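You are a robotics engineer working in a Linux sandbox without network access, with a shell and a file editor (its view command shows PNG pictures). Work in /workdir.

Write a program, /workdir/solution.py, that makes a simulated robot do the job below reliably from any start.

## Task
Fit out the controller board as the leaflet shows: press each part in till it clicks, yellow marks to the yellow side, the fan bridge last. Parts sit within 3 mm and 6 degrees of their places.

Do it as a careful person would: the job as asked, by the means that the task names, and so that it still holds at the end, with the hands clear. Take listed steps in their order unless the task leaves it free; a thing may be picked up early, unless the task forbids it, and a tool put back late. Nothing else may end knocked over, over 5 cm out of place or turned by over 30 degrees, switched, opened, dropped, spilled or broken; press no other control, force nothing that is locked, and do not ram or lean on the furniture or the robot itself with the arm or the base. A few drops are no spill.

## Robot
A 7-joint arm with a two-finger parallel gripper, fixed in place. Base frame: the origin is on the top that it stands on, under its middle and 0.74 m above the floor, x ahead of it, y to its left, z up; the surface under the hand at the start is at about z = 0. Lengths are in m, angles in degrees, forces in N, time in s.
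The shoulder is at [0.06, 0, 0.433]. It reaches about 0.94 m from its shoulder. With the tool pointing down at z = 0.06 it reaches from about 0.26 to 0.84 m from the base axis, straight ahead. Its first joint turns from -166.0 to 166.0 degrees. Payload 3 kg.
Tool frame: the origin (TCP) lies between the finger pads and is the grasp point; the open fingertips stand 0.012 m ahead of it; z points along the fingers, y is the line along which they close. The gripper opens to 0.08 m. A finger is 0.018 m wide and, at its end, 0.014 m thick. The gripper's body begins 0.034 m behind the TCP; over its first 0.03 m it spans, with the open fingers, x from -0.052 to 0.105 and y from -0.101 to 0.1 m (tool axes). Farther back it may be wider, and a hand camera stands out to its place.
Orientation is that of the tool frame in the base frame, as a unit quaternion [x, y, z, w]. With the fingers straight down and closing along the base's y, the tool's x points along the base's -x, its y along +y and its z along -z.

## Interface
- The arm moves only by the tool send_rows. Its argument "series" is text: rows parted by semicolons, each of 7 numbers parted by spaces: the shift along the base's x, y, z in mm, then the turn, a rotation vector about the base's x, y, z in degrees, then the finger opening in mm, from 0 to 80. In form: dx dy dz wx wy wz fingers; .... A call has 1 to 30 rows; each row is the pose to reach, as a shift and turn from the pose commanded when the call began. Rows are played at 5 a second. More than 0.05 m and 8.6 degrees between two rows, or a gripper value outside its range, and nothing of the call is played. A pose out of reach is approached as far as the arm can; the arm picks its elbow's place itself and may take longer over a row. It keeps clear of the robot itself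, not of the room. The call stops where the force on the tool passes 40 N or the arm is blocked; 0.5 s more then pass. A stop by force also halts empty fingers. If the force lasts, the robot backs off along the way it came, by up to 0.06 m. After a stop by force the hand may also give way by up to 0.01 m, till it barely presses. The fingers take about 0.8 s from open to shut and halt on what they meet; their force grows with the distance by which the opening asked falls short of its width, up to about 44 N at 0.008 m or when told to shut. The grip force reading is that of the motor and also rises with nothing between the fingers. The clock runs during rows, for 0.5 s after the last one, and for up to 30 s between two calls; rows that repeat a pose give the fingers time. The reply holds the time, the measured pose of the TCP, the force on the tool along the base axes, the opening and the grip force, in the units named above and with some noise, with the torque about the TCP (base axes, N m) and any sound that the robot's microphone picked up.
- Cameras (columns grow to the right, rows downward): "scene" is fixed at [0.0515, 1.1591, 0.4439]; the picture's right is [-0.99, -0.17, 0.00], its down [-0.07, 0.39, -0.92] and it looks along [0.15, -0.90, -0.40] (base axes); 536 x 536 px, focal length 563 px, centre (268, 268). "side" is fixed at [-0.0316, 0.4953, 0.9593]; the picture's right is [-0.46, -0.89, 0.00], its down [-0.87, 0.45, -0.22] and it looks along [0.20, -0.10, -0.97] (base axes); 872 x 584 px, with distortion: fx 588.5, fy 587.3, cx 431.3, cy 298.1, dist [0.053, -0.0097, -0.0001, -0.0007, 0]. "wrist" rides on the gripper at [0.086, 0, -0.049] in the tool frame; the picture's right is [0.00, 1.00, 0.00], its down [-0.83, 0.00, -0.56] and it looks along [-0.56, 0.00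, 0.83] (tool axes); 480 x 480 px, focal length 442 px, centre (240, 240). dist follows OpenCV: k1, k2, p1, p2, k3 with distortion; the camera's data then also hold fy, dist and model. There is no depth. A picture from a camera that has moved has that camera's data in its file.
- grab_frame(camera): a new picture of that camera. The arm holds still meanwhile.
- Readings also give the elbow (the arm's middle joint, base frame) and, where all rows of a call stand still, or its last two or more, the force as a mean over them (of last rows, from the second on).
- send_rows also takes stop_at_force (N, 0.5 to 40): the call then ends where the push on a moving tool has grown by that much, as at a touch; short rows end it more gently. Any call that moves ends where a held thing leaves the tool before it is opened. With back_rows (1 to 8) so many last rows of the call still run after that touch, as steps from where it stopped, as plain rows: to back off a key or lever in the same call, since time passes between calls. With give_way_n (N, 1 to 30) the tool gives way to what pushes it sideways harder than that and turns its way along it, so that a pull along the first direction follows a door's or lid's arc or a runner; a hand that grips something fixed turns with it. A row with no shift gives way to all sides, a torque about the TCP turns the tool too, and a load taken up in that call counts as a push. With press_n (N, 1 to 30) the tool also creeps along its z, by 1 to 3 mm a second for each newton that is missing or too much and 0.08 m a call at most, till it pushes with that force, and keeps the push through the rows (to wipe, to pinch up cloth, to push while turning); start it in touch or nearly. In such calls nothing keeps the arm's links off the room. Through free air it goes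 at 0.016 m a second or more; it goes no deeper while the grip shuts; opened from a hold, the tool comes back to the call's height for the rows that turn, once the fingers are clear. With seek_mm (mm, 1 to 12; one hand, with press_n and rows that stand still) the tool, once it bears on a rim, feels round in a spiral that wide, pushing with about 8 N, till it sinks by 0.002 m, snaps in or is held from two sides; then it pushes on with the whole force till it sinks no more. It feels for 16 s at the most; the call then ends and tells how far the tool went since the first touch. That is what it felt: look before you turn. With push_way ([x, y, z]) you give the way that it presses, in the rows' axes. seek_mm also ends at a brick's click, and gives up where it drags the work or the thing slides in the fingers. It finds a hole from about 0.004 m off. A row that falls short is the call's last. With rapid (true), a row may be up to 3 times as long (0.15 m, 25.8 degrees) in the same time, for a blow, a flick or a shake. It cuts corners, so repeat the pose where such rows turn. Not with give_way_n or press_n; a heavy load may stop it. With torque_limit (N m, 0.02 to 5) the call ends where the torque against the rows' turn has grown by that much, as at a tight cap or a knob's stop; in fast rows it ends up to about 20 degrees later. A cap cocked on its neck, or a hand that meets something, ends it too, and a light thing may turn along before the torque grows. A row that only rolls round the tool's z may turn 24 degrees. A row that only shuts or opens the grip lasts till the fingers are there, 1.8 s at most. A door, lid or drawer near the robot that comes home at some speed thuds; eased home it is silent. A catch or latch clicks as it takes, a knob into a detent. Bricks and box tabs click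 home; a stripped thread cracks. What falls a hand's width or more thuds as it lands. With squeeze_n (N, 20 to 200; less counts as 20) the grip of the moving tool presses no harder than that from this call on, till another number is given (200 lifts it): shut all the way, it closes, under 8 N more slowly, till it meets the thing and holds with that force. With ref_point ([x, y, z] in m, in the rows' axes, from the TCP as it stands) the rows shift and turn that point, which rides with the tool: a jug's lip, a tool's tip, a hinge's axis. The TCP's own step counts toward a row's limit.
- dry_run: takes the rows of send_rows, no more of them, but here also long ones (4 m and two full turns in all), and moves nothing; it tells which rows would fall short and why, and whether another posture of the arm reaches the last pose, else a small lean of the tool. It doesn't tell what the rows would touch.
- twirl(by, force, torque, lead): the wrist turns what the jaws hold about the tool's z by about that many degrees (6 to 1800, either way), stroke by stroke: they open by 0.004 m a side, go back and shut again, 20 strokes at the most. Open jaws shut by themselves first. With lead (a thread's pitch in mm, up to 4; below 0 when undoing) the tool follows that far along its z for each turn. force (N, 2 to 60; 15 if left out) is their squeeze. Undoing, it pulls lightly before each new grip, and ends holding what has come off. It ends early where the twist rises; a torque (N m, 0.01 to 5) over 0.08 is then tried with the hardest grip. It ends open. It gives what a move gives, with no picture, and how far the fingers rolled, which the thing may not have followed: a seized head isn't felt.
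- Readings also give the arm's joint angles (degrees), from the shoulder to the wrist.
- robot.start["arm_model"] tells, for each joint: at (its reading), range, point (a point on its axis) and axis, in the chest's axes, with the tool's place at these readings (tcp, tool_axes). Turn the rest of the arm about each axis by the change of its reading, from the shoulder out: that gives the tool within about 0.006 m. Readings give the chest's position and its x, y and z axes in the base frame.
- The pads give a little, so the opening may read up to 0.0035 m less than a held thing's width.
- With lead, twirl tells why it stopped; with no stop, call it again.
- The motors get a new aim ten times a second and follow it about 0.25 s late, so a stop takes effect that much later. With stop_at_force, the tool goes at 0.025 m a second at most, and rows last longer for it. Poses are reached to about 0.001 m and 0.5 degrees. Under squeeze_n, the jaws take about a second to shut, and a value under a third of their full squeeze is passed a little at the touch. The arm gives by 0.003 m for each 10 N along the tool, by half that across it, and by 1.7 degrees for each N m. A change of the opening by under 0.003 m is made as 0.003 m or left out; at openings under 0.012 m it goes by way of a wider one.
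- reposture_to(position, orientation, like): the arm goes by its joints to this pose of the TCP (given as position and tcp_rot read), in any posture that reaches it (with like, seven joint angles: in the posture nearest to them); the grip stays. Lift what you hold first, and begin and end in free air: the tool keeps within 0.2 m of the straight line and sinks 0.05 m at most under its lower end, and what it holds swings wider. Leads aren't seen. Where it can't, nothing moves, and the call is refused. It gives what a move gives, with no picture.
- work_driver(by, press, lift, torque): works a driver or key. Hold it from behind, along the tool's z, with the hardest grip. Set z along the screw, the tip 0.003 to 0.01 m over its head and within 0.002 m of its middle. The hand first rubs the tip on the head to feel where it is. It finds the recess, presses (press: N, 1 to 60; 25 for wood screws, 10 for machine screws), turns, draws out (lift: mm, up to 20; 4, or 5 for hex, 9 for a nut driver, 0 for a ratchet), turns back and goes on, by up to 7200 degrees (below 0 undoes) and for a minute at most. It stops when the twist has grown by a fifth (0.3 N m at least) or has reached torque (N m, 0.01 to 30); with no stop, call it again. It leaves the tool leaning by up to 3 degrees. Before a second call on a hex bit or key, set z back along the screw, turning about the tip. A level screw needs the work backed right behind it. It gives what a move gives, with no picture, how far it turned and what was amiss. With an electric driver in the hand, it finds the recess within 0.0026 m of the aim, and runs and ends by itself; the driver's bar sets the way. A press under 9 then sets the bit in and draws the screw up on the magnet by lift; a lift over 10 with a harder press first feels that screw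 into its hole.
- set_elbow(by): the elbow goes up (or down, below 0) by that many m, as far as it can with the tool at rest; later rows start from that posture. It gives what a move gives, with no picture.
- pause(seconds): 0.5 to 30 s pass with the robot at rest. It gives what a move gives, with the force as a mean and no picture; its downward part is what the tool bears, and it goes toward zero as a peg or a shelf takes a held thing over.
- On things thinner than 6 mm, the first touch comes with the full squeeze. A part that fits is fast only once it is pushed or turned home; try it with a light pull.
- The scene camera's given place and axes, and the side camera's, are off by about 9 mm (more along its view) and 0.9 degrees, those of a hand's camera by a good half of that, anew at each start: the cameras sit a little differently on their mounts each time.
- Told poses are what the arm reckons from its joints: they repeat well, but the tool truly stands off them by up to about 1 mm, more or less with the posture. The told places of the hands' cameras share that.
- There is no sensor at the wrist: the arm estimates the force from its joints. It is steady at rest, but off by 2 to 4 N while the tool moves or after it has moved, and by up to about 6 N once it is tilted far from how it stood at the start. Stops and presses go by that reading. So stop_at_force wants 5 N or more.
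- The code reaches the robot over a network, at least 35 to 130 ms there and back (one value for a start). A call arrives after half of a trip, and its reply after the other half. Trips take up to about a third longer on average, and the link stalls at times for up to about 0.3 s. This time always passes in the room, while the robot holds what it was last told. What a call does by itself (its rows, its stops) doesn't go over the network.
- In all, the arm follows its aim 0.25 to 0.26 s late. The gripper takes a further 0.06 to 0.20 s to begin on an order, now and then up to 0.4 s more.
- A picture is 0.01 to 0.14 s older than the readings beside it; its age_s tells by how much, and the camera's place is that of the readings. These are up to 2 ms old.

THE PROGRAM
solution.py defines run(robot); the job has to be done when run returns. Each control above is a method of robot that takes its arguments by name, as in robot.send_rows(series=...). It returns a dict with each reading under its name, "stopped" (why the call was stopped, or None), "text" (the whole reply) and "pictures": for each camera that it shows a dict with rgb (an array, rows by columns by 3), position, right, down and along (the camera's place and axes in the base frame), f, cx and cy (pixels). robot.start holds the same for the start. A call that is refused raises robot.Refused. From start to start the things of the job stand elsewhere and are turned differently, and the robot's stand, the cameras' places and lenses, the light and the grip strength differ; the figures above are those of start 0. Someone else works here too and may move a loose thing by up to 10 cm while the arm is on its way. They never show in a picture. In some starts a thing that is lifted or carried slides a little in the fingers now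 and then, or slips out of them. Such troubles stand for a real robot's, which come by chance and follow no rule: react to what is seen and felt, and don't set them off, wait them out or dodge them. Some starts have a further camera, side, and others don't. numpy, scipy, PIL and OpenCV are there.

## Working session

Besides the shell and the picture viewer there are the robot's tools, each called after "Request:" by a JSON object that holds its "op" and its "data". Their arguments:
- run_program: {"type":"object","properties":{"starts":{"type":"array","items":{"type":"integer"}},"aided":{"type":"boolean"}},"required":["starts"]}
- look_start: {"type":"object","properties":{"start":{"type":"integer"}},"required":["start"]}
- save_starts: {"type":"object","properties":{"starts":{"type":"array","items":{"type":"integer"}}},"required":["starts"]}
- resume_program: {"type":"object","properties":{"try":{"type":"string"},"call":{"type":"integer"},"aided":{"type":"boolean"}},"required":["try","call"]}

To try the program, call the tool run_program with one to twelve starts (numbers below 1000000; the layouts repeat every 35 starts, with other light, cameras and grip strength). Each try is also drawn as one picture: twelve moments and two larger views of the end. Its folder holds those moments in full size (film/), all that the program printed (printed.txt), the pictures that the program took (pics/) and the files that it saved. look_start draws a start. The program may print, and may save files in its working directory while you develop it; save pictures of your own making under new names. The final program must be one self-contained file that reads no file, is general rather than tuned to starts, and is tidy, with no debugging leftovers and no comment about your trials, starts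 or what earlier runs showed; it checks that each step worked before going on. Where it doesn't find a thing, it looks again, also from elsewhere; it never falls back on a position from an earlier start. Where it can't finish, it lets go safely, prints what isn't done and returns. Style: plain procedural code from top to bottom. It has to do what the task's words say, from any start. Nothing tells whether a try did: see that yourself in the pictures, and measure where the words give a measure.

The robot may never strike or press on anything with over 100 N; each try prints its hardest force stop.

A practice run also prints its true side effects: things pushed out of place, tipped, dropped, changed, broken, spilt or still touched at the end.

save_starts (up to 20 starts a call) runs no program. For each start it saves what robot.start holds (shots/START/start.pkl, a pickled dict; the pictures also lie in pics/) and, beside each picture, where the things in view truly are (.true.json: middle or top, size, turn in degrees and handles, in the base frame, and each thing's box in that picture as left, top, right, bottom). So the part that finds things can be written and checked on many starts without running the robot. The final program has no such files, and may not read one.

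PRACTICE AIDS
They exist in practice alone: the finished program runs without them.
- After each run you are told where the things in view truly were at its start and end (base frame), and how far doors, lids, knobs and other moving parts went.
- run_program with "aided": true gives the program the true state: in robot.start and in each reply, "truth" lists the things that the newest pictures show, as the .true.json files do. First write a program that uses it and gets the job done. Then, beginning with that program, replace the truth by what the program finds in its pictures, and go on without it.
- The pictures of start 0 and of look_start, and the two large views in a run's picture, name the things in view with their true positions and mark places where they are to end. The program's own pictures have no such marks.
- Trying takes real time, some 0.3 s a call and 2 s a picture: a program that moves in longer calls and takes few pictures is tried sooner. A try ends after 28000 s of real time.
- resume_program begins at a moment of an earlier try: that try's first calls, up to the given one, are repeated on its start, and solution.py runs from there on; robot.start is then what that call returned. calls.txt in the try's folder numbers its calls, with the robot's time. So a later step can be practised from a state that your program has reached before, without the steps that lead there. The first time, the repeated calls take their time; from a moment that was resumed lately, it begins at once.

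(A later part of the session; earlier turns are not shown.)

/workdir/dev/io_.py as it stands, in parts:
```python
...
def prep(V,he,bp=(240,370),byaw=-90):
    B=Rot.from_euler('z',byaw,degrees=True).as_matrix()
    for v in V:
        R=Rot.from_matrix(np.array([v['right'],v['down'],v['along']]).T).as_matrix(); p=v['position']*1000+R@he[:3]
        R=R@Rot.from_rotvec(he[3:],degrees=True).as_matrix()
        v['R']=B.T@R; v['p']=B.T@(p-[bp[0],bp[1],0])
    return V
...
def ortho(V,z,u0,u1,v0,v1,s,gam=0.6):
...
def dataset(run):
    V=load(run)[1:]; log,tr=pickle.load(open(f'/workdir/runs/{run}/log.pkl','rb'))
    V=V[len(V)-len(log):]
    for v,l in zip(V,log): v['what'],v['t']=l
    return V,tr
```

View /workdir/pics/a.png

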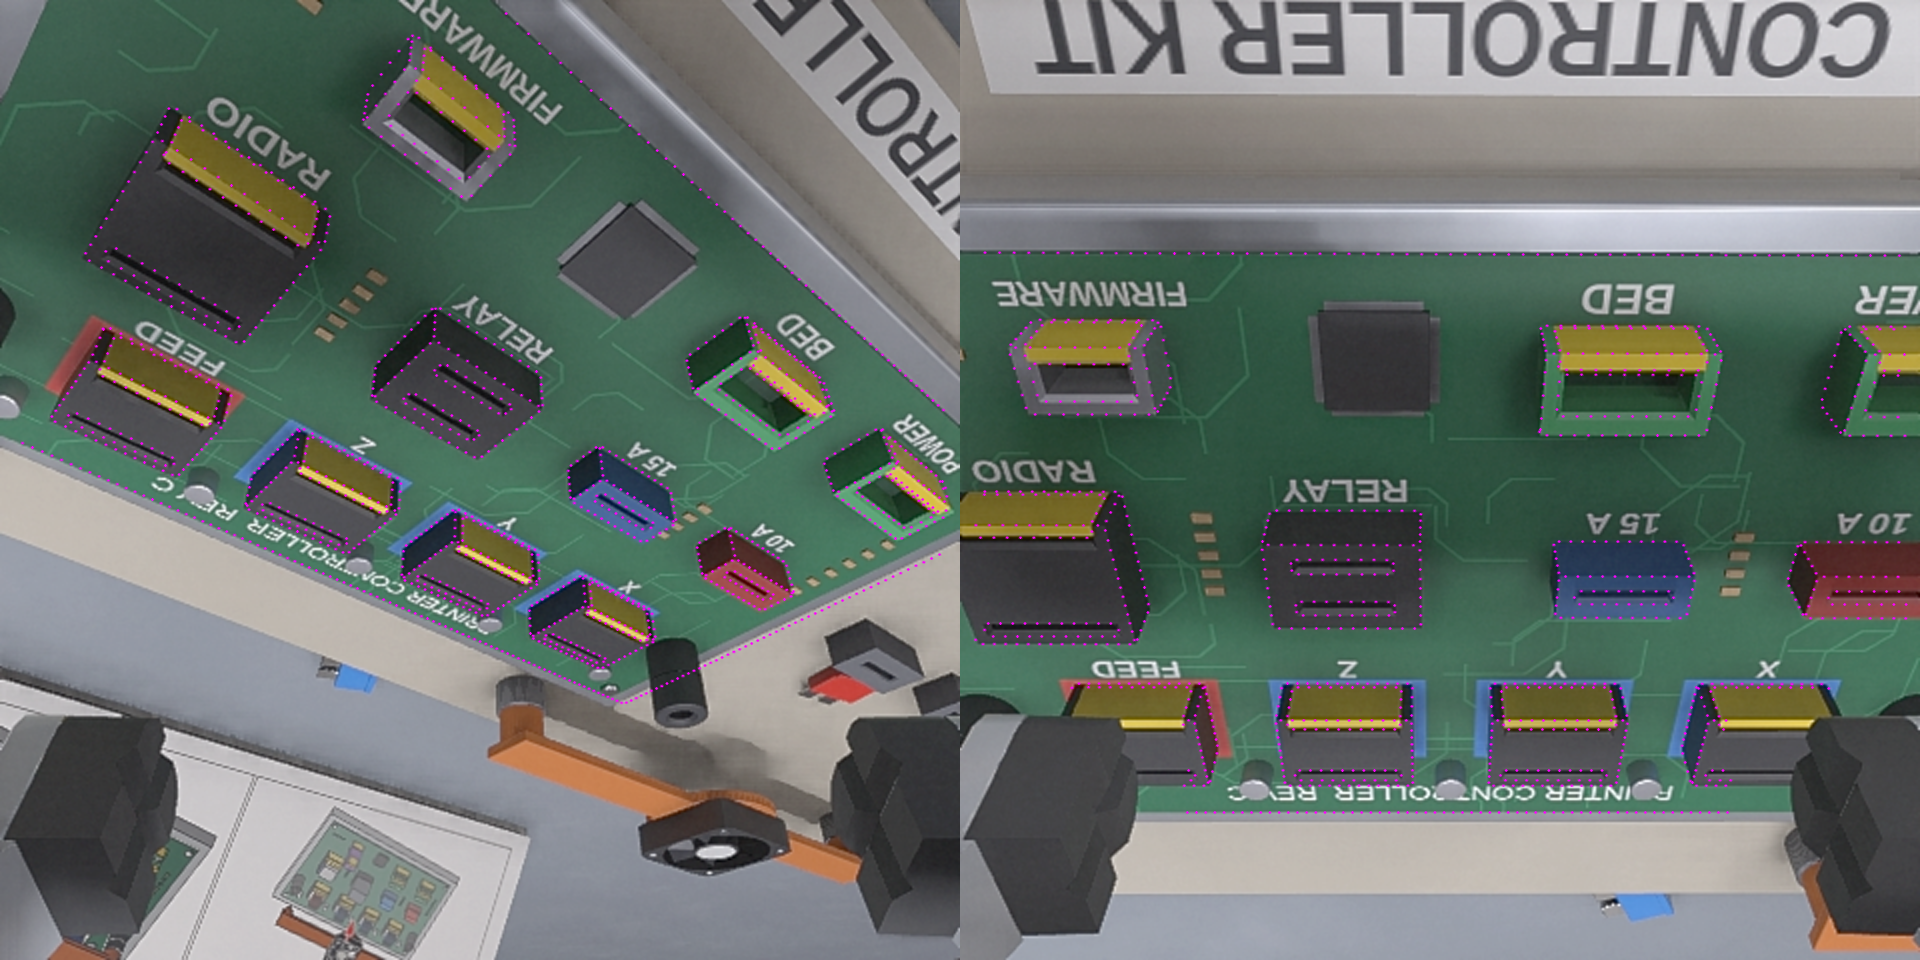

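```bash
cd /workdir/dev; python3 - <<'E'
from io_ import *
he=np.array([-3.62,4.43,-6.47,-0.16,0.27,-0.26]); np.save('he0.npy',he)
V,tr=dataset('010_start0'); V=prep(V,he,(240.63,369.35))
print([(v['what'],v['p'].round().tolist(),round(v['R'][2,2],2)) for v in V[:11]])
a=ortho(V[1:3],21,-310,-90,-110,130,3.2); b=ortho(V[:1],21,90,310,-110,130,3.2)
cv2.imwrite('../pics/a.png',np.hstack([a,b]))
E
```

```text
[('survey', [224.0, 21.0, 347.0], np.float64(-1.0)), ('survey', [-3.0, 18.0, 407.0], np.float64(-1.0)), ('survey', [-221.0, 17.0, 407.0], np.float64(-1.0)), ('board', [-3.0, 75.0, 255.0], np.float64(-0.94)), ('board', [129.0, 27.0, 148.0], np.float64(-0.65)), ('board', [87.0, -98.0, 149.0], np.float64(-0.65)), ('board', [-60.0, -76.0, 178.0], np.float64(-0.83)), ('holder', [75.0, -45.0, 169.0], np.float64(-0.83)), ('holder', [219.0, -49.0, 188.0], np.float64(-0.94)), ('holder', [-70.0, -44.0, 139.0], np.float64(-0.65)), ('holder', [-204.0, 30.0, 188.0], np.float64(-0.94))]
```

View /workdir/pics/a.png

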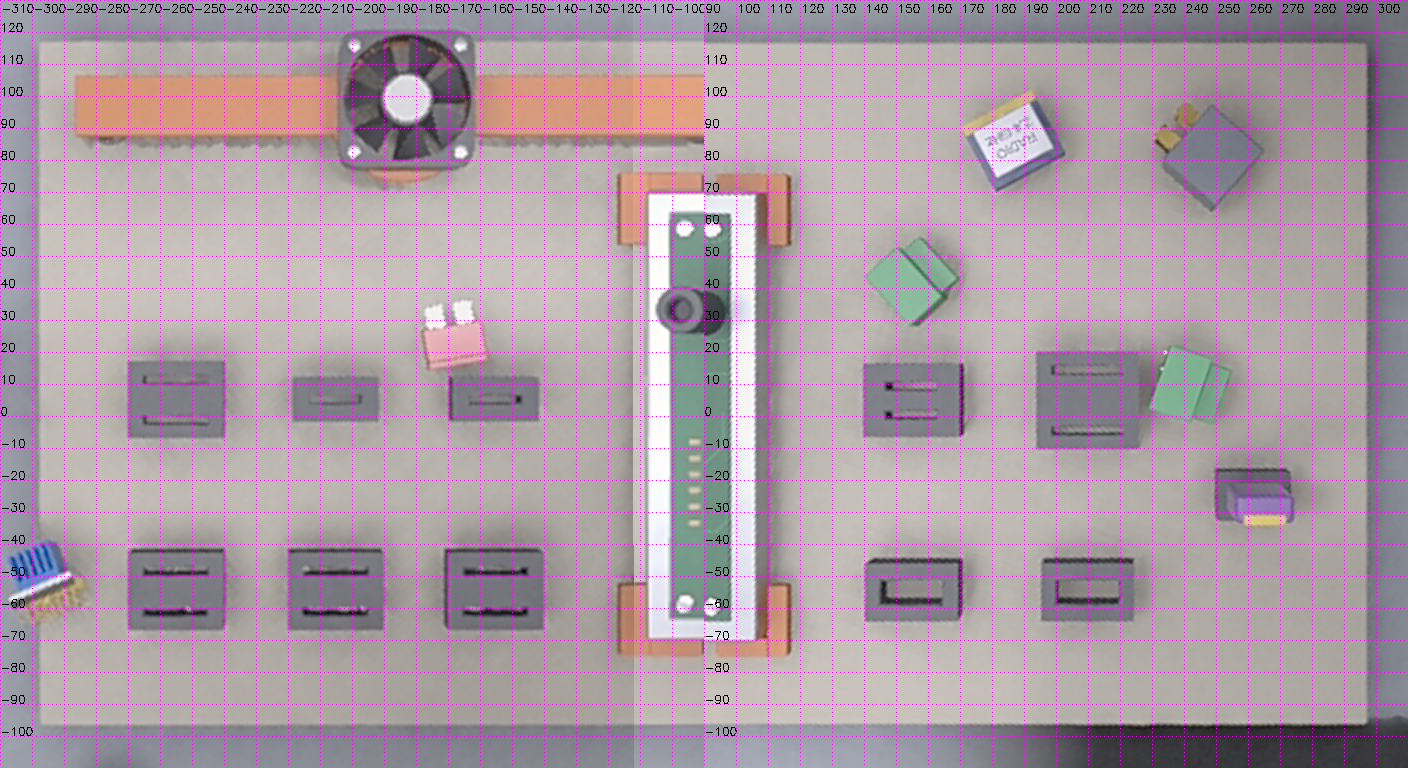

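```bash
cd /workdir; ls; ls dev; ls runs; cat dev/base1.py
```

```text
all.txt
dev
lst.py
pics
runs
shots
solution.py
start0
stats_.py
ba.py
base0.py
base1.py
col1.py
crop.py
e1.py
e2.py
e3.py
e4.py
he0.npy
io_.py
log.pkl
m_board.py
mock0.py
mont.py
vis0.py
003_start3
004_start0
005_start0
006_start0
007_start2
008_start0
008_start29
008_start3
008_start7
009_start0
009_start29
009_start3
010_start0
010_start29
010_start3
import time, pickle
import numpy as np, cv2
from scipy.spatial.transform import Rotation as Rot
np.set_printoptions(precision=2,suppress=True,linewidth=200)
CAMP=np.array([85.1,0,-48.4]); CAMR=np.array([[0,1,0],[-0.8265,0,-0.563],[-0.563,0,0.8265]]).T
S={}
def rot(v): return Rot.from_rotvec(v,degrees=True).as_matrix()
def rvec(R): return Rot.from_matrix(R).as_rotvec(degrees=True)
def init(robot):
    S['r']=robot; S['last']=robot.start; S['p'],S['R']=meas(); S['g']=80
    m=robot.start['arm_model']; c=np.array(robot.start['chest position'])*1000
    S['at']=np.array(m['at']); S['lim']=np.array(m['range']); S['pt']=np.array(m['point'])*1000+c
    a=np.array(m['axis']); S['ax']=a/np.linalg.norm(a,axis=1)[:,None]; S['tcp']=np.array(m['tcp'])*1000+c
    S['tR']=Rot.from_matrix(np.array(m['tool_axes']).T).as_matrix()
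def fk(q):
    q=np.atleast_2d(q); n=len(q); R=np.tile(np.eye(3),(n,1,1)); t=np.zeros((n,3)); P=[];A=[]
    for j in range(7):
        p=R@S['pt'][j]+t; P.append(p); A.append(R@S['ax'][j])
        R=R@rot((q[:,j]-S['at'][j])[:,None]*S['ax'][j]); t=p-R@S['pt'][j]
    return R@S['tcp']+t,R@S['tR'],np.stack(P,1),np.stack(A,1)
def ik(p,R,it=40):
    p=np.atleast_2d(p); R=R.reshape(-1,3,3); n=len(p)
    az=np.degrees(np.arctan2(p[:,1],p[:,0]-60)); yaw=np.degrees(np.arctan2(R[:,1,0]+R[:,0,1],R[:,0,0]-R[:,1,1]))
    q=np.tile([0,25,0,120,0,55,0.],(n,1)); q[:,0]=az; q[:,6]=(180-(yaw-az)+225)%360-225
    lo,hi=S['lim'].T+np.array([[4],[-4]])
    for i in range(it):
        fp,fR,P,A=fk(q)
        e=np.hstack([(p-fp)/5,rvec(R@fR.transpose(0,2,1))])
        e*=np.minimum(1,25/(np.linalg.norm(e,axis=1,keepdims=True)+1e-9))
        J=np.concatenate([np.cross(A,fp[:,None]-P)*np.pi/180/5,A],2).transpose(0,2,1)
        w=np.where((q<=lo)|(q>=hi),0.02,1.)
        Ji=(J*w[:,None]).transpose(0,2,1)@np.linalg.inv((J*w[:,None])@J.transpose(0,2,1)+0.002*np.eye(6))
        z=np.zeros((n,7)); z[:,2]=-0.3*q[:,2]*(i<it-8)
        q=np.clip(q+z+(Ji@(e-(J@z[...,None])[...,0])[...,None])[...,0],lo,hi)
    return q,np.linalg.norm(e,axis=1)<0.1
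def meas():
    l=S['last']; return np.array(l['position'])*1000,Rot.from_quat(l['tcp_rot']).as_matrix()
def rows_of(poses,g):
    return ';'.join(' '.join('%.3f'%x for x in [*(p-S['p']),*rvec(R@S['R'].T),g]) for p,R in poses)
def send(poses,g=None,**kw):
    g=S['g'] if g is None else g
    while poses:
        m=1
        while m<min(30,len(poses)) and np.linalg.norm(rvec(poses[m][1]@S['R'].T))<170: m+=1
        t=time.time(); t0=S['last']['time_s']; r=S['r'].send_rows(series=rows_of(poses[:m],g),**kw)
        S['last']=r; S['g']=g; S['p'],S['R']=poses[m-1]; poses=poses[m:]
        mp,mR=meas(); ep=mp-S['p']; er=rvec(mR@S['R'].T)
        bad=r['stopped'] or np.linalg.norm(ep)>3 or np.linalg.norm(er)>1.5
        if S.get('v') or bad: print('n=%d dt=%.1f t+%.1f'%(m,time.time()-t,r['time_s']-t0),mp,ep,er,r['stopped'],r['ft_force'],r['gripper_width'],r['grip_force'],[l for l in r['text'].split('\n') if l.split(':')[0] not in ('time_s','position','tcp_rot','ft_force','torque','gripper_width','grip_force','joint angles','elbow','chest position','chest axes',"joints allow a turn about the tool's z of")])
        if bad: S['p'],S['R']=mp,mR; return r
    return r
def line(p,R=None,g=None,step=45,astep=8,hold=0,**kw):
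    R=S['R'] if R is None else R; p=np.array(p,float)
    d=p-S['p']; w=rvec(R@S['R'].T); n=max(1,int(np.ceil(max(np.linalg.norm(d)/step,np.linalg.norm(w)/astep))))
    return send([(S['p']+d*k/n,rot(w*k/n)@S['R']) for k in list(range(1,n+1))+[n]*hold],g,**kw)
def go(p,R,g=None):
    p=np.array(p,float); q,ok=ik(p,R)
    if not ok[0]: print('no ik',p); return None
    q0=np.array(S['last']['joint angles']); s=np.linspace(0,1,200)
    P,RR,_,_=fk(q0+(q[0]-q0)*s[:,None]); P+=(1-s)[:,None]*(S['p']-P[0])
    P[:,2]=np.maximum(P[:,2],min(p[2],S['p'][2]))
    c=np.r_[0,np.cumsum(np.maximum(np.linalg.norm(np.diff(P,axis=0),axis=1)/44,np.linalg.norm(rvec(RR[1:]@RR[:-1].transpose(0,2,1)),axis=1)/7.4))]
    n=max(1,int(np.ceil(c[-1]))); idx=np.searchsorted(c,c[-1]*np.arange(1,n)/n)
    r=send([(P[i],RR[i]) for i in idx]+[(p,R)],g)
    if S.get('v'): print('   q plan',q[0],'got',r['joint angles'])
    return r
def tool(yaw,tilt=0):
    c,s=np.cos(np.radians(yaw)),np.sin(np.radians(yaw))
    return np.array([[c,s,0],[s,-c,0],[0,0,-1]]).T@rot([0,tilt,0])
def view(t,dist,yaw,tilt):
    R=tool(yaw,tilt); return np.array(t)-dist*R@CAMR[:,2]-R@CAMP,R
def snap(cam='wrist'):
    r=S['r'].grab_frame(camera=cam); S['pic']=r
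    return r['pictures'][cam]
```

```bash
cd /workdir; cat dev/col1.py; cat dev/vis0.py
```

```text
def boxes(rows,R=np.eye(3),t=np.zeros(3)):
    a=np.array(rows,float).reshape(-1,3,2)
    return a.mean(2)@R.T+t,np.tile(R,(len(a),1,1)),(a[:,:,1]-a[:,:,0])/2
def join(*bs): return tuple(np.concatenate(x) for x in zip(*bs))
def separation(c1,R1,h1,c2,R2,h2):
    R=R1.transpose(0,2,1)@R2; t=np.einsum('nji,nj->ni',R1,c2-c1); A=abs(R)
    s=np.maximum((abs(t)-h1-np.einsum('nij,nj->ni',A,h2)).max(1),(abs(np.einsum('ni,nij->nj',t,R))-np.einsum('ni,nij->nj',h1,A)-h2).max(1))
    a,b=[1,2,0],[2,0,1]
    e=abs(t[:,b,None]*R[:,a]-t[:,a,None]*R[:,b])-h1[:,a,None]*A[:,b]-h1[:,b,None]*A[:,a]-h2[:,None,a]*A[:,:,b]-h2[:,None,b]*A[:,:,a]
    n=1-R*R
    return np.maximum(s,np.where(n>1e-3,e/np.sqrt(np.maximum(n,1e-3)),-1e9).max((1,2)))
def clearance(p,R,body,world,far=20):
    c=p[:,None]+np.einsum('nij,kj->nki',R,body[0])
    d=abs(np.einsum('nkoi,oij->nkoj',c[:,:,None]-world[0],world[1]))-world[2]
    d=np.linalg.norm(np.maximum(d,0),axis=-1)-np.linalg.norm(body[2],axis=1)[:,None]
    n,k,o=np.nonzero(d<far); out=np.full(len(p),float(far))
    np.minimum.at(out,n,separation(c[n,k],R[n]@body[1][k],body[2][k],world[0][o],world[1][o],world[2][o]))
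    return out
def hand(w):
    h=w/2
    return boxes([[-9,9,h,h+15,-7,12],[-9,9,-h-15,-h,-7,12],[-11,11,h+5,h+26,-34,-7],[-11,11,-h-26,-h-5,-34,-7],
      [-22,22,-102,102,-104,-34],[-53,-20,-20,20,-95,-45],[70,106,-18,18,-80,-36],[20,80,-12,12,-110,-65],[-65,65,-65,65,-160,-104],[-60,60,-60,60,-290,-160]])
def truthworld(tr):
    cb=[t for t in tr if t['name']=='controller board'][0]
    B=rot([0,0,cb['yaw']]); o=np.array(cb['centre'])*[1000,1000,0]
    W=[boxes([[-2000,2000,-2000,2000,-100,0],[-200,143,-138,218,55,102],[-100,140,-110,110,100,500]]),boxes([[-300,300,-100,120,0,24],[-108,108,-70,70,0,46],[-300,-80,70,120,0,46],[-520,-340,-80,110,0,60]],B,o)]
    for t in tr:
        c=np.array(t['centre'])*1000
        if t['name']=='leaflet':
            W.append(boxes([[-212,212,-200,0,0,282]],rot([0,0,t['yaw']])@rot([-20,0,0])@np.diag([1,-1,1]),c*[1,1,0]+rot([0,0,t['yaw']])@[0,-100,0]))
        elif t['size'][0]<0.03: W.append(boxes([[-18,18,-18,18,-18,18]],np.eye(3),c))
    return B,o,join(*W)
def fly(p,R,W):
    q,ok=ik(p,R); q0=np.array(S['last']['joint angles'])
    P,RR,_,_=fk(q0+(q[0]-q0)*np.linspace(0,1,25)[:,None]); P[:,2]=np.maximum(P[:,2],min(p[2],S['p'][2]))
    for up in (0,40,100,200,300):
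        if clearance(P+[0,0,up],RR,hand(S['g']),W).min()>6: break
    if up: line(S['p']+[0,0,up]); go(p+[0,0,up],R); line(p,R)
    else: go(p,R)
def look(t,dist,W,seen,tilts=(-15,0,15,34),yaws=np.arange(0,360,20),spread=50):
    c=[view(t,dist,y,k) for y in yaws for k in tilts]; P=np.array([x[0] for x in c]); R=np.array([x[1] for x in c])
    q,ok=ik(P,R); ok&=clearance(P,R,hand(S['g']),W)>10
    if not ok.any(): return
    al=R@CAMR[:,2]; cost=abs(q-S['last']['joint angles']).max(1)+1000*~ok
    for s in seen: cost+=10*np.maximum(0,spread-np.degrees(np.arccos(np.clip(al@s,-1,1))))
    i=cost.argmin(); fly(P[i],R[i],W); seen.append(al[i]); return snap()
import numpy as np, cv2
from scipy.spatial.transform import Rotation
np.set_printoptions(precision=2,suppress=True,linewidth=200)
def rot(v): return Rotation.from_rotvec(v,degrees=True).as_matrix()
def rotvec(R): return Rotation.from_matrix(R).as_rotvec(degrees=True)
def pose(R=np.eye(3),p=(0,0,0)):
    T=np.eye(4); T[:3,:3]=R; T[:3,3]=p; return T
inv=np.linalg.inv
def nudge(x): return pose(rot(x[3:6]),x[:3])
def apply(T,P): return P@T[:3,:3].T+T[:3,3]
def project(pic,P): return P[...,:2]/np.maximum(P[...,2:],1)*pic['f']+239.5
def make_model(rows,step=1.2):
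    b=np.array([r[1:7] for r in rows],float); lo,hi=b[:,0::2],b[:,1::2]
    box,frac,axis=[],[],[]
    for i,r in enumerate(rows):
        if len(r)>7: continue
        for a in range(3):
            n=int(round((hi-lo)[i,a]/step))
            if (hi-lo)[i,a]<1.4: continue
            n=max(n,1)
            for s in (0,1):
                for t in (0,1):
                    if (s==0 and (hi-lo)[i,(a+1)%3]<0.3) or (t==0 and (hi-lo)[i,(a+2)%3]<0.3): continue
                    f=np.zeros((n,3)); f[:,a]=(np.arange(n)+0.5)/n; f[:,(a+1)%3]=s; f[:,(a+2)%3]=t
                    box+=[i]*n; frac.append(f); axis+=[a]*n
    box=np.array(box); frac=np.vstack(frac)
    names=sorted({r[0] for r in rows})
    return dict(lo=lo,hi=hi,colour=np.array([names.index(r[0]) for r in rows]),box=box,frac=frac,edge=lo[box]+frac*(hi-lo)[box],way=np.eye(3)[axis])
def cast(m,eye,rays):
    k=(1/np.where(abs(rays)<1e-9,1e-9,rays)).astype(np.float32)[:,None]
    a=(m['lo']-eye).astype(np.float32)*k; b=(m['hi']-eye).astype(np.float32)*k
    near=np.minimum(a,b); t=near.max(2); t[(t>np.maximum(a,b).min(2))|(t<=0)]=np.inf
    i=t.argmin(1); n=np.arange(len(rays)); d=t[n,i]
    return d,np.where(np.isfinite(d),i,-1),near[n,i].argmax(1)
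def visible_edges(m,pic,M):
    P=apply(M,m['edge']); uv=project(pic,P)
    ok=(P[:,2]>30)&(uv.min(1)>6)&(uv.max(1)<473)
    if 'mask' in pic and not m.get('finger'):
        u=np.clip(uv,0,479).astype(int); ok&=~pic['mask'][u[:,1],u[:,0]]
    i=np.nonzero(ok)[0]; P=P[i]; uv=uv[i]
    t=project(pic,P+0.1*m['way'][i]@M[:3,:3].T)-uv; n=t[:,::-1]*[1,-1]/(np.linalg.norm(t,axis=1,keepdims=True)+1e-9)
    eye=inv(M)[:3,3]; side=[]
    for s in (-0.7,0.7):
        rays=np.c_[(uv+s*n-239.5)/pic['f'],np.ones(len(i))]@M[:3,:3]
        side.append(cast(m,eye,rays))
    (d0,b0,f0),(d1,b1,f1)=side
    own=(b0==m['box'][i])|(b1==m['box'][i])
    c0=np.where(b0<0,-1,m['colour'][b0]); c1=np.where(b1<0,-1,m['colour'][b1])
    with np.errstate(invalid='ignore'):
        ok=own&(np.minimum(d0,d1)>P[:,2]-1.2)&((c0!=c1)|(f0!=f1)|(abs(d0-d1)>2))&(np.minimum(d0,d1)<P[:,2]+1.5)
    return i[ok],uv[ok],n[ok]
def match(m,pic,M,reach):
    i,uv,n=visible_edges(m,pic,M)
    if not len(i): return i,uv,n,np.zeros(0)
    s=np.arange(-np.ceil(2.5*reach)-1.5,np.ceil(2.5*reach)+1.6,0.5)
    q=(uv[:,None]+s[:,None]*n[:,None]).astype(np.float32)
    c=cv2.remap(pic['smooth'],q[...,0],q[...,1],cv2.INTER_LINEAR,borderMode=cv2.BORDER_REPLICATE)
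    g=np.linalg.norm(c[:,2:]-c[:,:-2],axis=2); s=s[1:-1]
    lum=np.linalg.norm(c[:,1:-1],axis=2)
    peak=(g[:,1:-1]>=g[:,2:])&(g[:,1:-1]>g[:,:-2])
    st=g[:,1:-1]/(g[:,1:-1]+0.06*lum[:,1:-1]+5)
    sc=peak*st**2*np.exp(-0.5*(s[1:-1]/reach)**2); j=sc.argmax(1)+1; r=np.arange(len(i))
    a,b,c=g[r,j-1],g[r,j],g[r,j+1]
    off=s[j]+0.25*(a-c)/np.minimum(a-2*b+c,-1e-6)
    w=(st[r,j-1]**2)*(sc.max(1)>0.01)
    return i,uv+np.clip(off,-50,50)[:,None]*n,n,w
def fit(pairs,place,x,sd,reaches,shape=None,x0=None):
    x=np.array(x,float); x0=x.copy() if x0 is None else x0; sd=np.array(sd,float)
    for reach in reaches:
        ms=shape(x,True) if shape else [m for m,p in pairs]
        found=[match(m,p,M,reach) for m,(_,p),M in zip(ms,pairs,place(x))]
        def miss(y):
            mm=shape(y,ms) if shape else ms
            return np.concatenate([((project(p,apply(M,m['edge'][i]))-uv)*n).sum(1) for m,(_,p),M,(i,uv,n,w) in zip(mm,pairs,place(y),found)])
        w0=np.concatenate([f[3] for f in found]); r=miss(x)
        J=np.stack([(miss(x+1e-3*e)-r)/1e-3 for e in np.eye(len(x))],1); d=np.zeros(len(x))
        for _ in range(4):
            w=w0/(1+((r+J@d)/(0.6*reach))**2)**2/reach
            d=-np.linalg.solve(J.T@(w[:,None]*J)+np.diag(sd**-2),J.T@(w*r)+(x-x0)/sd**2)
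        x=x+d
    r=r+J@d
    return x,(w0*np.exp(-0.5*(r/0.7)**2)).mean(),np.sqrt(np.diag(inv(J.T@(w[:,None]*J)+np.diag(sd**-2))))
def prep_pic(v):
    R=Rotation.from_matrix(np.array([v['right'],v['down'],v['along']]).T).as_matrix()
    v['told']=pose(R,v['position']*1000); v['smooth']=cv2.GaussianBlur(v['rgb'].astype(np.float32),(0,0),0.7)
    m=np.zeros((480,480),bool); m[345:,:110]=True; m[345:,385:]=True; v['mask']=m
    return v
def overlay(m,pic,M,sc=3,half=None,centre=None):
    im=(255*(pic['rgb'][...,::-1]/255.)**0.7).astype(np.uint8); i,uv,n=visible_edges(m,pic,M)
    o=np.zeros(2)
    if half:
        c=project(pic,apply(M,(m['lo'].min(0)+m['hi'].max(0))/2 if centre is None else np.array(centre))); o=np.round(c)-half
        im=cv2.warpAffine(im,np.float32([[1,0,-o[0]],[0,1,-o[1]]]),(2*half,2*half))
    im=cv2.resize(im,None,fx=sc,fy=sc,interpolation=cv2.INTER_CUBIC)
    for p in (uv-o+0.5)*sc-0.5: cv2.circle(im,tuple(np.round(p*16).astype(int)),12,(255,0,255),-1,cv2.LINE_AA,4)
    return im
def sheet(ims,cols,f):
    ims=list(ims)
    while len(ims)%cols: ims.append(ims[0]*0)
    cv2.imwrite('/workdir/pics/'+f,np.vstack([np.hstack(ims[i:i+cols]) for i in range(0,len(ims),cols)]))
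def reshape(m,rows):
    b=np.array([r[1:7] for r in rows],float); lo,hi=b[:,0::2],b[:,1::2]
    return {**m,'lo':lo,'hi':hi,'edge':lo[m['box']]+m['frac']*(hi-lo)[m['box']]}
```

```bash
cd /workdir; cat dev/io_.py; cat dev/m_board.py; cat dev/e4.py; cat dev/mock0.py
```

```text
import glob,json,cv2,numpy as np
from scipy.spatial.transform import Rotation as Rot
np.set_printoptions(precision=2,suppress=True,linewidth=200)
def load(run,cam='wrist'):
    out=[]
    for f in sorted(glob.glob(f'/workdir/runs/{run}/pics/*_{cam}.png')):
        d=json.load(open(f[:-4]+'.json')); d['rgb']=cv2.imread(f)[...,::-1].copy(); d['name']=f.split('/')[-1][:3]
        for k in ('position','right','down','along'): d[k]=np.array(d[k])
        out.append(d)
    return out
def prep(V,he,bp=(240,370),byaw=-90):
    B=Rot.from_euler('z',byaw,degrees=True).as_matrix()
    for v in V:
        R=Rot.from_matrix(np.array([v['right'],v['down'],v['along']]).T).as_matrix(); p=v['position']*1000+R@he[:3]
        R=R@Rot.from_rotvec(he[3:],degrees=True).as_matrix()
        v['R']=B.T@R; v['p']=B.T@(p-[bp[0],bp[1],0])
    return V
def proj(v,P):
    q=(P-v['p'])@v['R']; return q[...,:2]/q[...,2:]*v['f']+239.5
def ortho(V,z,u0,u1,v0,v1,s,gam=0.6):
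    U,W=np.meshgrid(np.arange(u0,u1,1/s),np.arange(v1,v0,-1/s)); P=np.stack([U,W,U*0+z],-1)
    out=np.zeros(U.shape+(3,),np.uint8); best=np.full(U.shape,1e9)
    for v in V:
        uv=proj(v,P).astype(np.float32); im=cv2.remap(v['rgb'][...,::-1].copy(),uv[...,0],uv[...,1],cv2.INTER_CUBIC)
        d=np.hypot(U-v['p'][0],W-v['p'][1]); d[(uv.min(-1)<0)|(uv.max(-1)>479)|((uv[...,1]>345)&(abs(uv[...,0]-240)>140))|(((P-v['p'])@v['R'])[...,2]<10)]=1e9
        out[d<best]=im[d<best]; best=np.minimum(best,d)
    out=(255*(out/255.)**gam).astype(np.uint8)
    for u in range(-400,400,10):
        if u0<=u<u1: out[::4,int((u-u0)*s)]=(255,0,255); cv2.putText(out,str(u),(int((u-u0)*s)+1,12),0,0.38,(0,0,0),1)
        if v0<u<=v1: out[int((v1-u)*s),::4]=(255,0,255); cv2.putText(out,str(u),(0,int((v1-u)*s)-1),0,0.38,(0,0,0),1)
    return out
import pickle
def dataset(run):
    V=load(run)[1:]; log,tr=pickle.load(open(f'/workdir/runs/{run}/log.pkl','rb'))
    V=V[len(V)-len(log):]
    for v,l in zip(V,log): v['what'],v['t']=l
    return V,tr
from vis0 import *
from io_ import dataset,load
import pickle
def cbox(c,u,v,a,b,z0,z1): return (c,u-a/2,u+a/2,v-b/2,v+b/2,z0,z1)
D=dict(pcb=26,pw=208,ph=130,dz=34.5,da=25,db=19.2,dv=32,dsl=20.6,dsw=3,fz=34,fa=22,fb=9.6,fsl=16.4,fsw=3.2,fv=-8,f1=-70,f2=-28,rz=34,ra=24,rb=18.6,ru=18,rv=-10,rs=4.5,rsl=16.4,rsw=3.2,
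 az=34,aa=26.8,ab=26,au=68,av=-10,asy=10,asl=22.8,gz=34,ga=24.2,gb=13.4,g1=-68,g2=-24,gv=-46,gsl=20.2,gsw=7.4,mz=34,ma=18.4,mb=10.8,mu=52,mv=-48,msl=14,msw=6,d1=-60,d2=-20,d3=20,d4=60,dy=20.6,ay=22.8,gy=20.2,my=14,yt=2.2)
def board(d):
    g=type('o',(),d); p=g.pcb
    r=[cbox('pcb',0,0,g.pw,g.ph,p-0.2,p)]
    def sock(c,u,v,a,b,z,sl,sw,ys,yl=None):
        r.append(cbox(c,u,v,a,b,p,z))
        for y in ys:
            if not (yl and y<0): r.append(cbox('hole',u,v+y,sl,sw,z-.1,z+.02))
        if yl: r.append(('yellow',u-yl/2,u+yl/2,v-b/2-0.1,v-b/2+g.yt,p+1,z+0.1))
    for u in (g.d1,g.d2,g.d3,g.d4): sock('grey',u,g.dv,g.da,g.db,g.dz,g.dsl,g.dsw,(-6.35,6.35),g.dy)
    for u in (g.f1,g.f2): sock('red',u,g.fv,g.fa,g.fb,g.fz,g.fsl,g.fsw,(0,))
    sock('grey',g.ru,g.rv,g.ra,g.rb,g.rz,g.rsl,g.rsw,(-g.rs,g.rs))
    sock('grey',g.au,g.av,g.aa,g.ab,g.az,g.asl,g.dsw,(-g.asy,g.asy),g.ay)
    for u in (g.g1,g.g2): sock('green',u,g.gv,g.ga,g.gb,g.gz,g.gsl,g.gsw,(0,),g.gy)
    sock('white',g.mu,g.mv,g.ma,g.mb,g.mz,g.msl,g.msw,(0,),g.my)
    return r
if __name__=='__main__':
    V,tr=dataset('010_start0'); V=[v for v in V if v['what'] in('board',)]+load('005_start0')[7:]
    V=[prep_pic(v) for v in V]; n=len(V)
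    B0=pose(rot([0,0,-90]),[240,370,0]); he=np.load('he0.npy')
    def place(x): return [inv(pose(p=x[12+3*k:15+3*k])@v['told']@nudge(x[:6]))@B0@nudge(x[6:12]) for k,v in enumerate(V)]
    m=make_model(board(D),2.0); x=np.r_[he,np.zeros(6+3*n)]; sd=[5,5,5,1,1,1,1,1,0.02,.05,.05,.3]+[0.03]*(3*n)
    x,q,_=fit([(m,v) for v in V],place,x,sd,[3,2,1.5]); print(x[:12],q)
    keys=list(D); x=np.r_[x,[D[k] for k in keys]]; sd=sd+[0.5]*len(keys); x0=x.copy(); x0[6:12+3*n]=0
    def shape(x,ms):
        rows=board(dict(zip(keys,x[12+3*n:]))); m=make_model(rows,2.0) if ms is True else reshape(ms[0],rows); return [m]*n
    x,q,s=fit([(m,v) for v in V],place,x,sd,[3,3,2,2,1.5,1,1],shape,x0); print(x[:12],q); print(x[12:12+3*n].reshape(-1,3).T)
    print({k:round(float(a),2) for k,a in zip(keys,x[12+3*n:])})
    m=shape(x,True)[0]; M=place(x); sheet([overlay(m,V[k],M[k],2) for k in (2,12)],2,'a.png')
def run(robot):
    init(robot); tr={}
    def upd(r):
        for t in r['truth']:
            if 'size' in t: tr[(t['name'],tuple(t['centre']))]=t
    upd(robot.start)
    if not any(t['name']=='controller board' for t in tr.values()):
        line(S['p']+[0,0,60]); go([300,300,380],tool(315,30)); snap(); upd(S['pic'])
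    B,o,W=truthworld(list(tr.values())); ya=np.degrees(np.arctan2(B[1,1],B[0,1]))
    log=[]
    for u in (220,0,-220):
        (look(o+B@[u,20,0],400,W,[],tilts=(34,),yaws=ya+np.array([0,20,40])) or look(o+B@[u,20,0],340,W,[],tilts=(34,45)) or look(o+B@[u,20,0],300,W,[],tilts=(20,34,45,55))); upd(S['pic']); log.append(('survey',u))
    B,o,W=truthworld(list(tr.values())); seen=[]
    for k in range(4):
        if look(o+B@[0,0,30],230 if k==0 else 170,W,seen,spread=45): log.append(('board',k))
    for u in (170,-200):
        seen=[]
        for k in range(2):
            if look(o+B@[u,-25,20],170,W,seen): log.append(('holder',u))
    for t in sorted(tr.values(),key=lambda t:(B.T@t['centre'])[0]):
        if t['size'][0]>0.2: continue
        seen=[]
        for k in range(3):
            if look(np.array(t["centre"])*1000,120 if t["size"][0]<0.1 else 220,W,seen) or look(np.array(t["centre"])*1000,160,W,seen): log.append((t['name'],t))
    line(S['p']+[0,0,60]); print("T",S['last']['time_s'],time.time())
    pickle.dump((log,list(tr.values())),open('log.pkl','wb'))
import sys,pickle,json,runpy,numpy as np
from scipy.spatial.transform import Rotation as Rot
G=runpy.run_path('/workdir/solution.py'); G=G['run'].__globals__
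class M:
    def __init__(s,n):
        s.start=pickle.load(open(f'/workdir/shots/{n}/start.pkl','rb')); s.tr=json.load(open(f'/workdir/shots/{n}/pics/000_side.true.json'))['things']
        s.start['truth']=s.tr; s.p=np.array(s.start['position'])*1000; s.R=Rot.from_quat(s.start['tcp_rot']).as_matrix(); s.t=0
    def send_rows(s,series,**k):
        r=np.array([x.split() for x in series.split(';')],float); s.t+=len(r)*.2+.5
        s.p=s.p+r[-1,:3]; s.R=Rot.from_rotvec(r[-1,3:6],degrees=True).as_matrix()@s.R
        q,ok=G['ik'](s.p,s.R)
        if not ok[0]: print('unreach',s.p)
        return {'time_s':s.t,'position':s.p/1000,'tcp_rot':Rot.from_matrix(s.R).as_quat(),'stopped':None,'joint angles':q[0],'text':'','ft_force':[0,0,0],'gripper_width':r[-1,6]/1000,'grip_force':0}
    def grab_frame(s,camera): return {'truth':s.tr,'pictures':{'wrist':{'a':1}}}
for n in sys.argv[1:]:
    G['S'].clear(); G['run'](M(int(n)))
```

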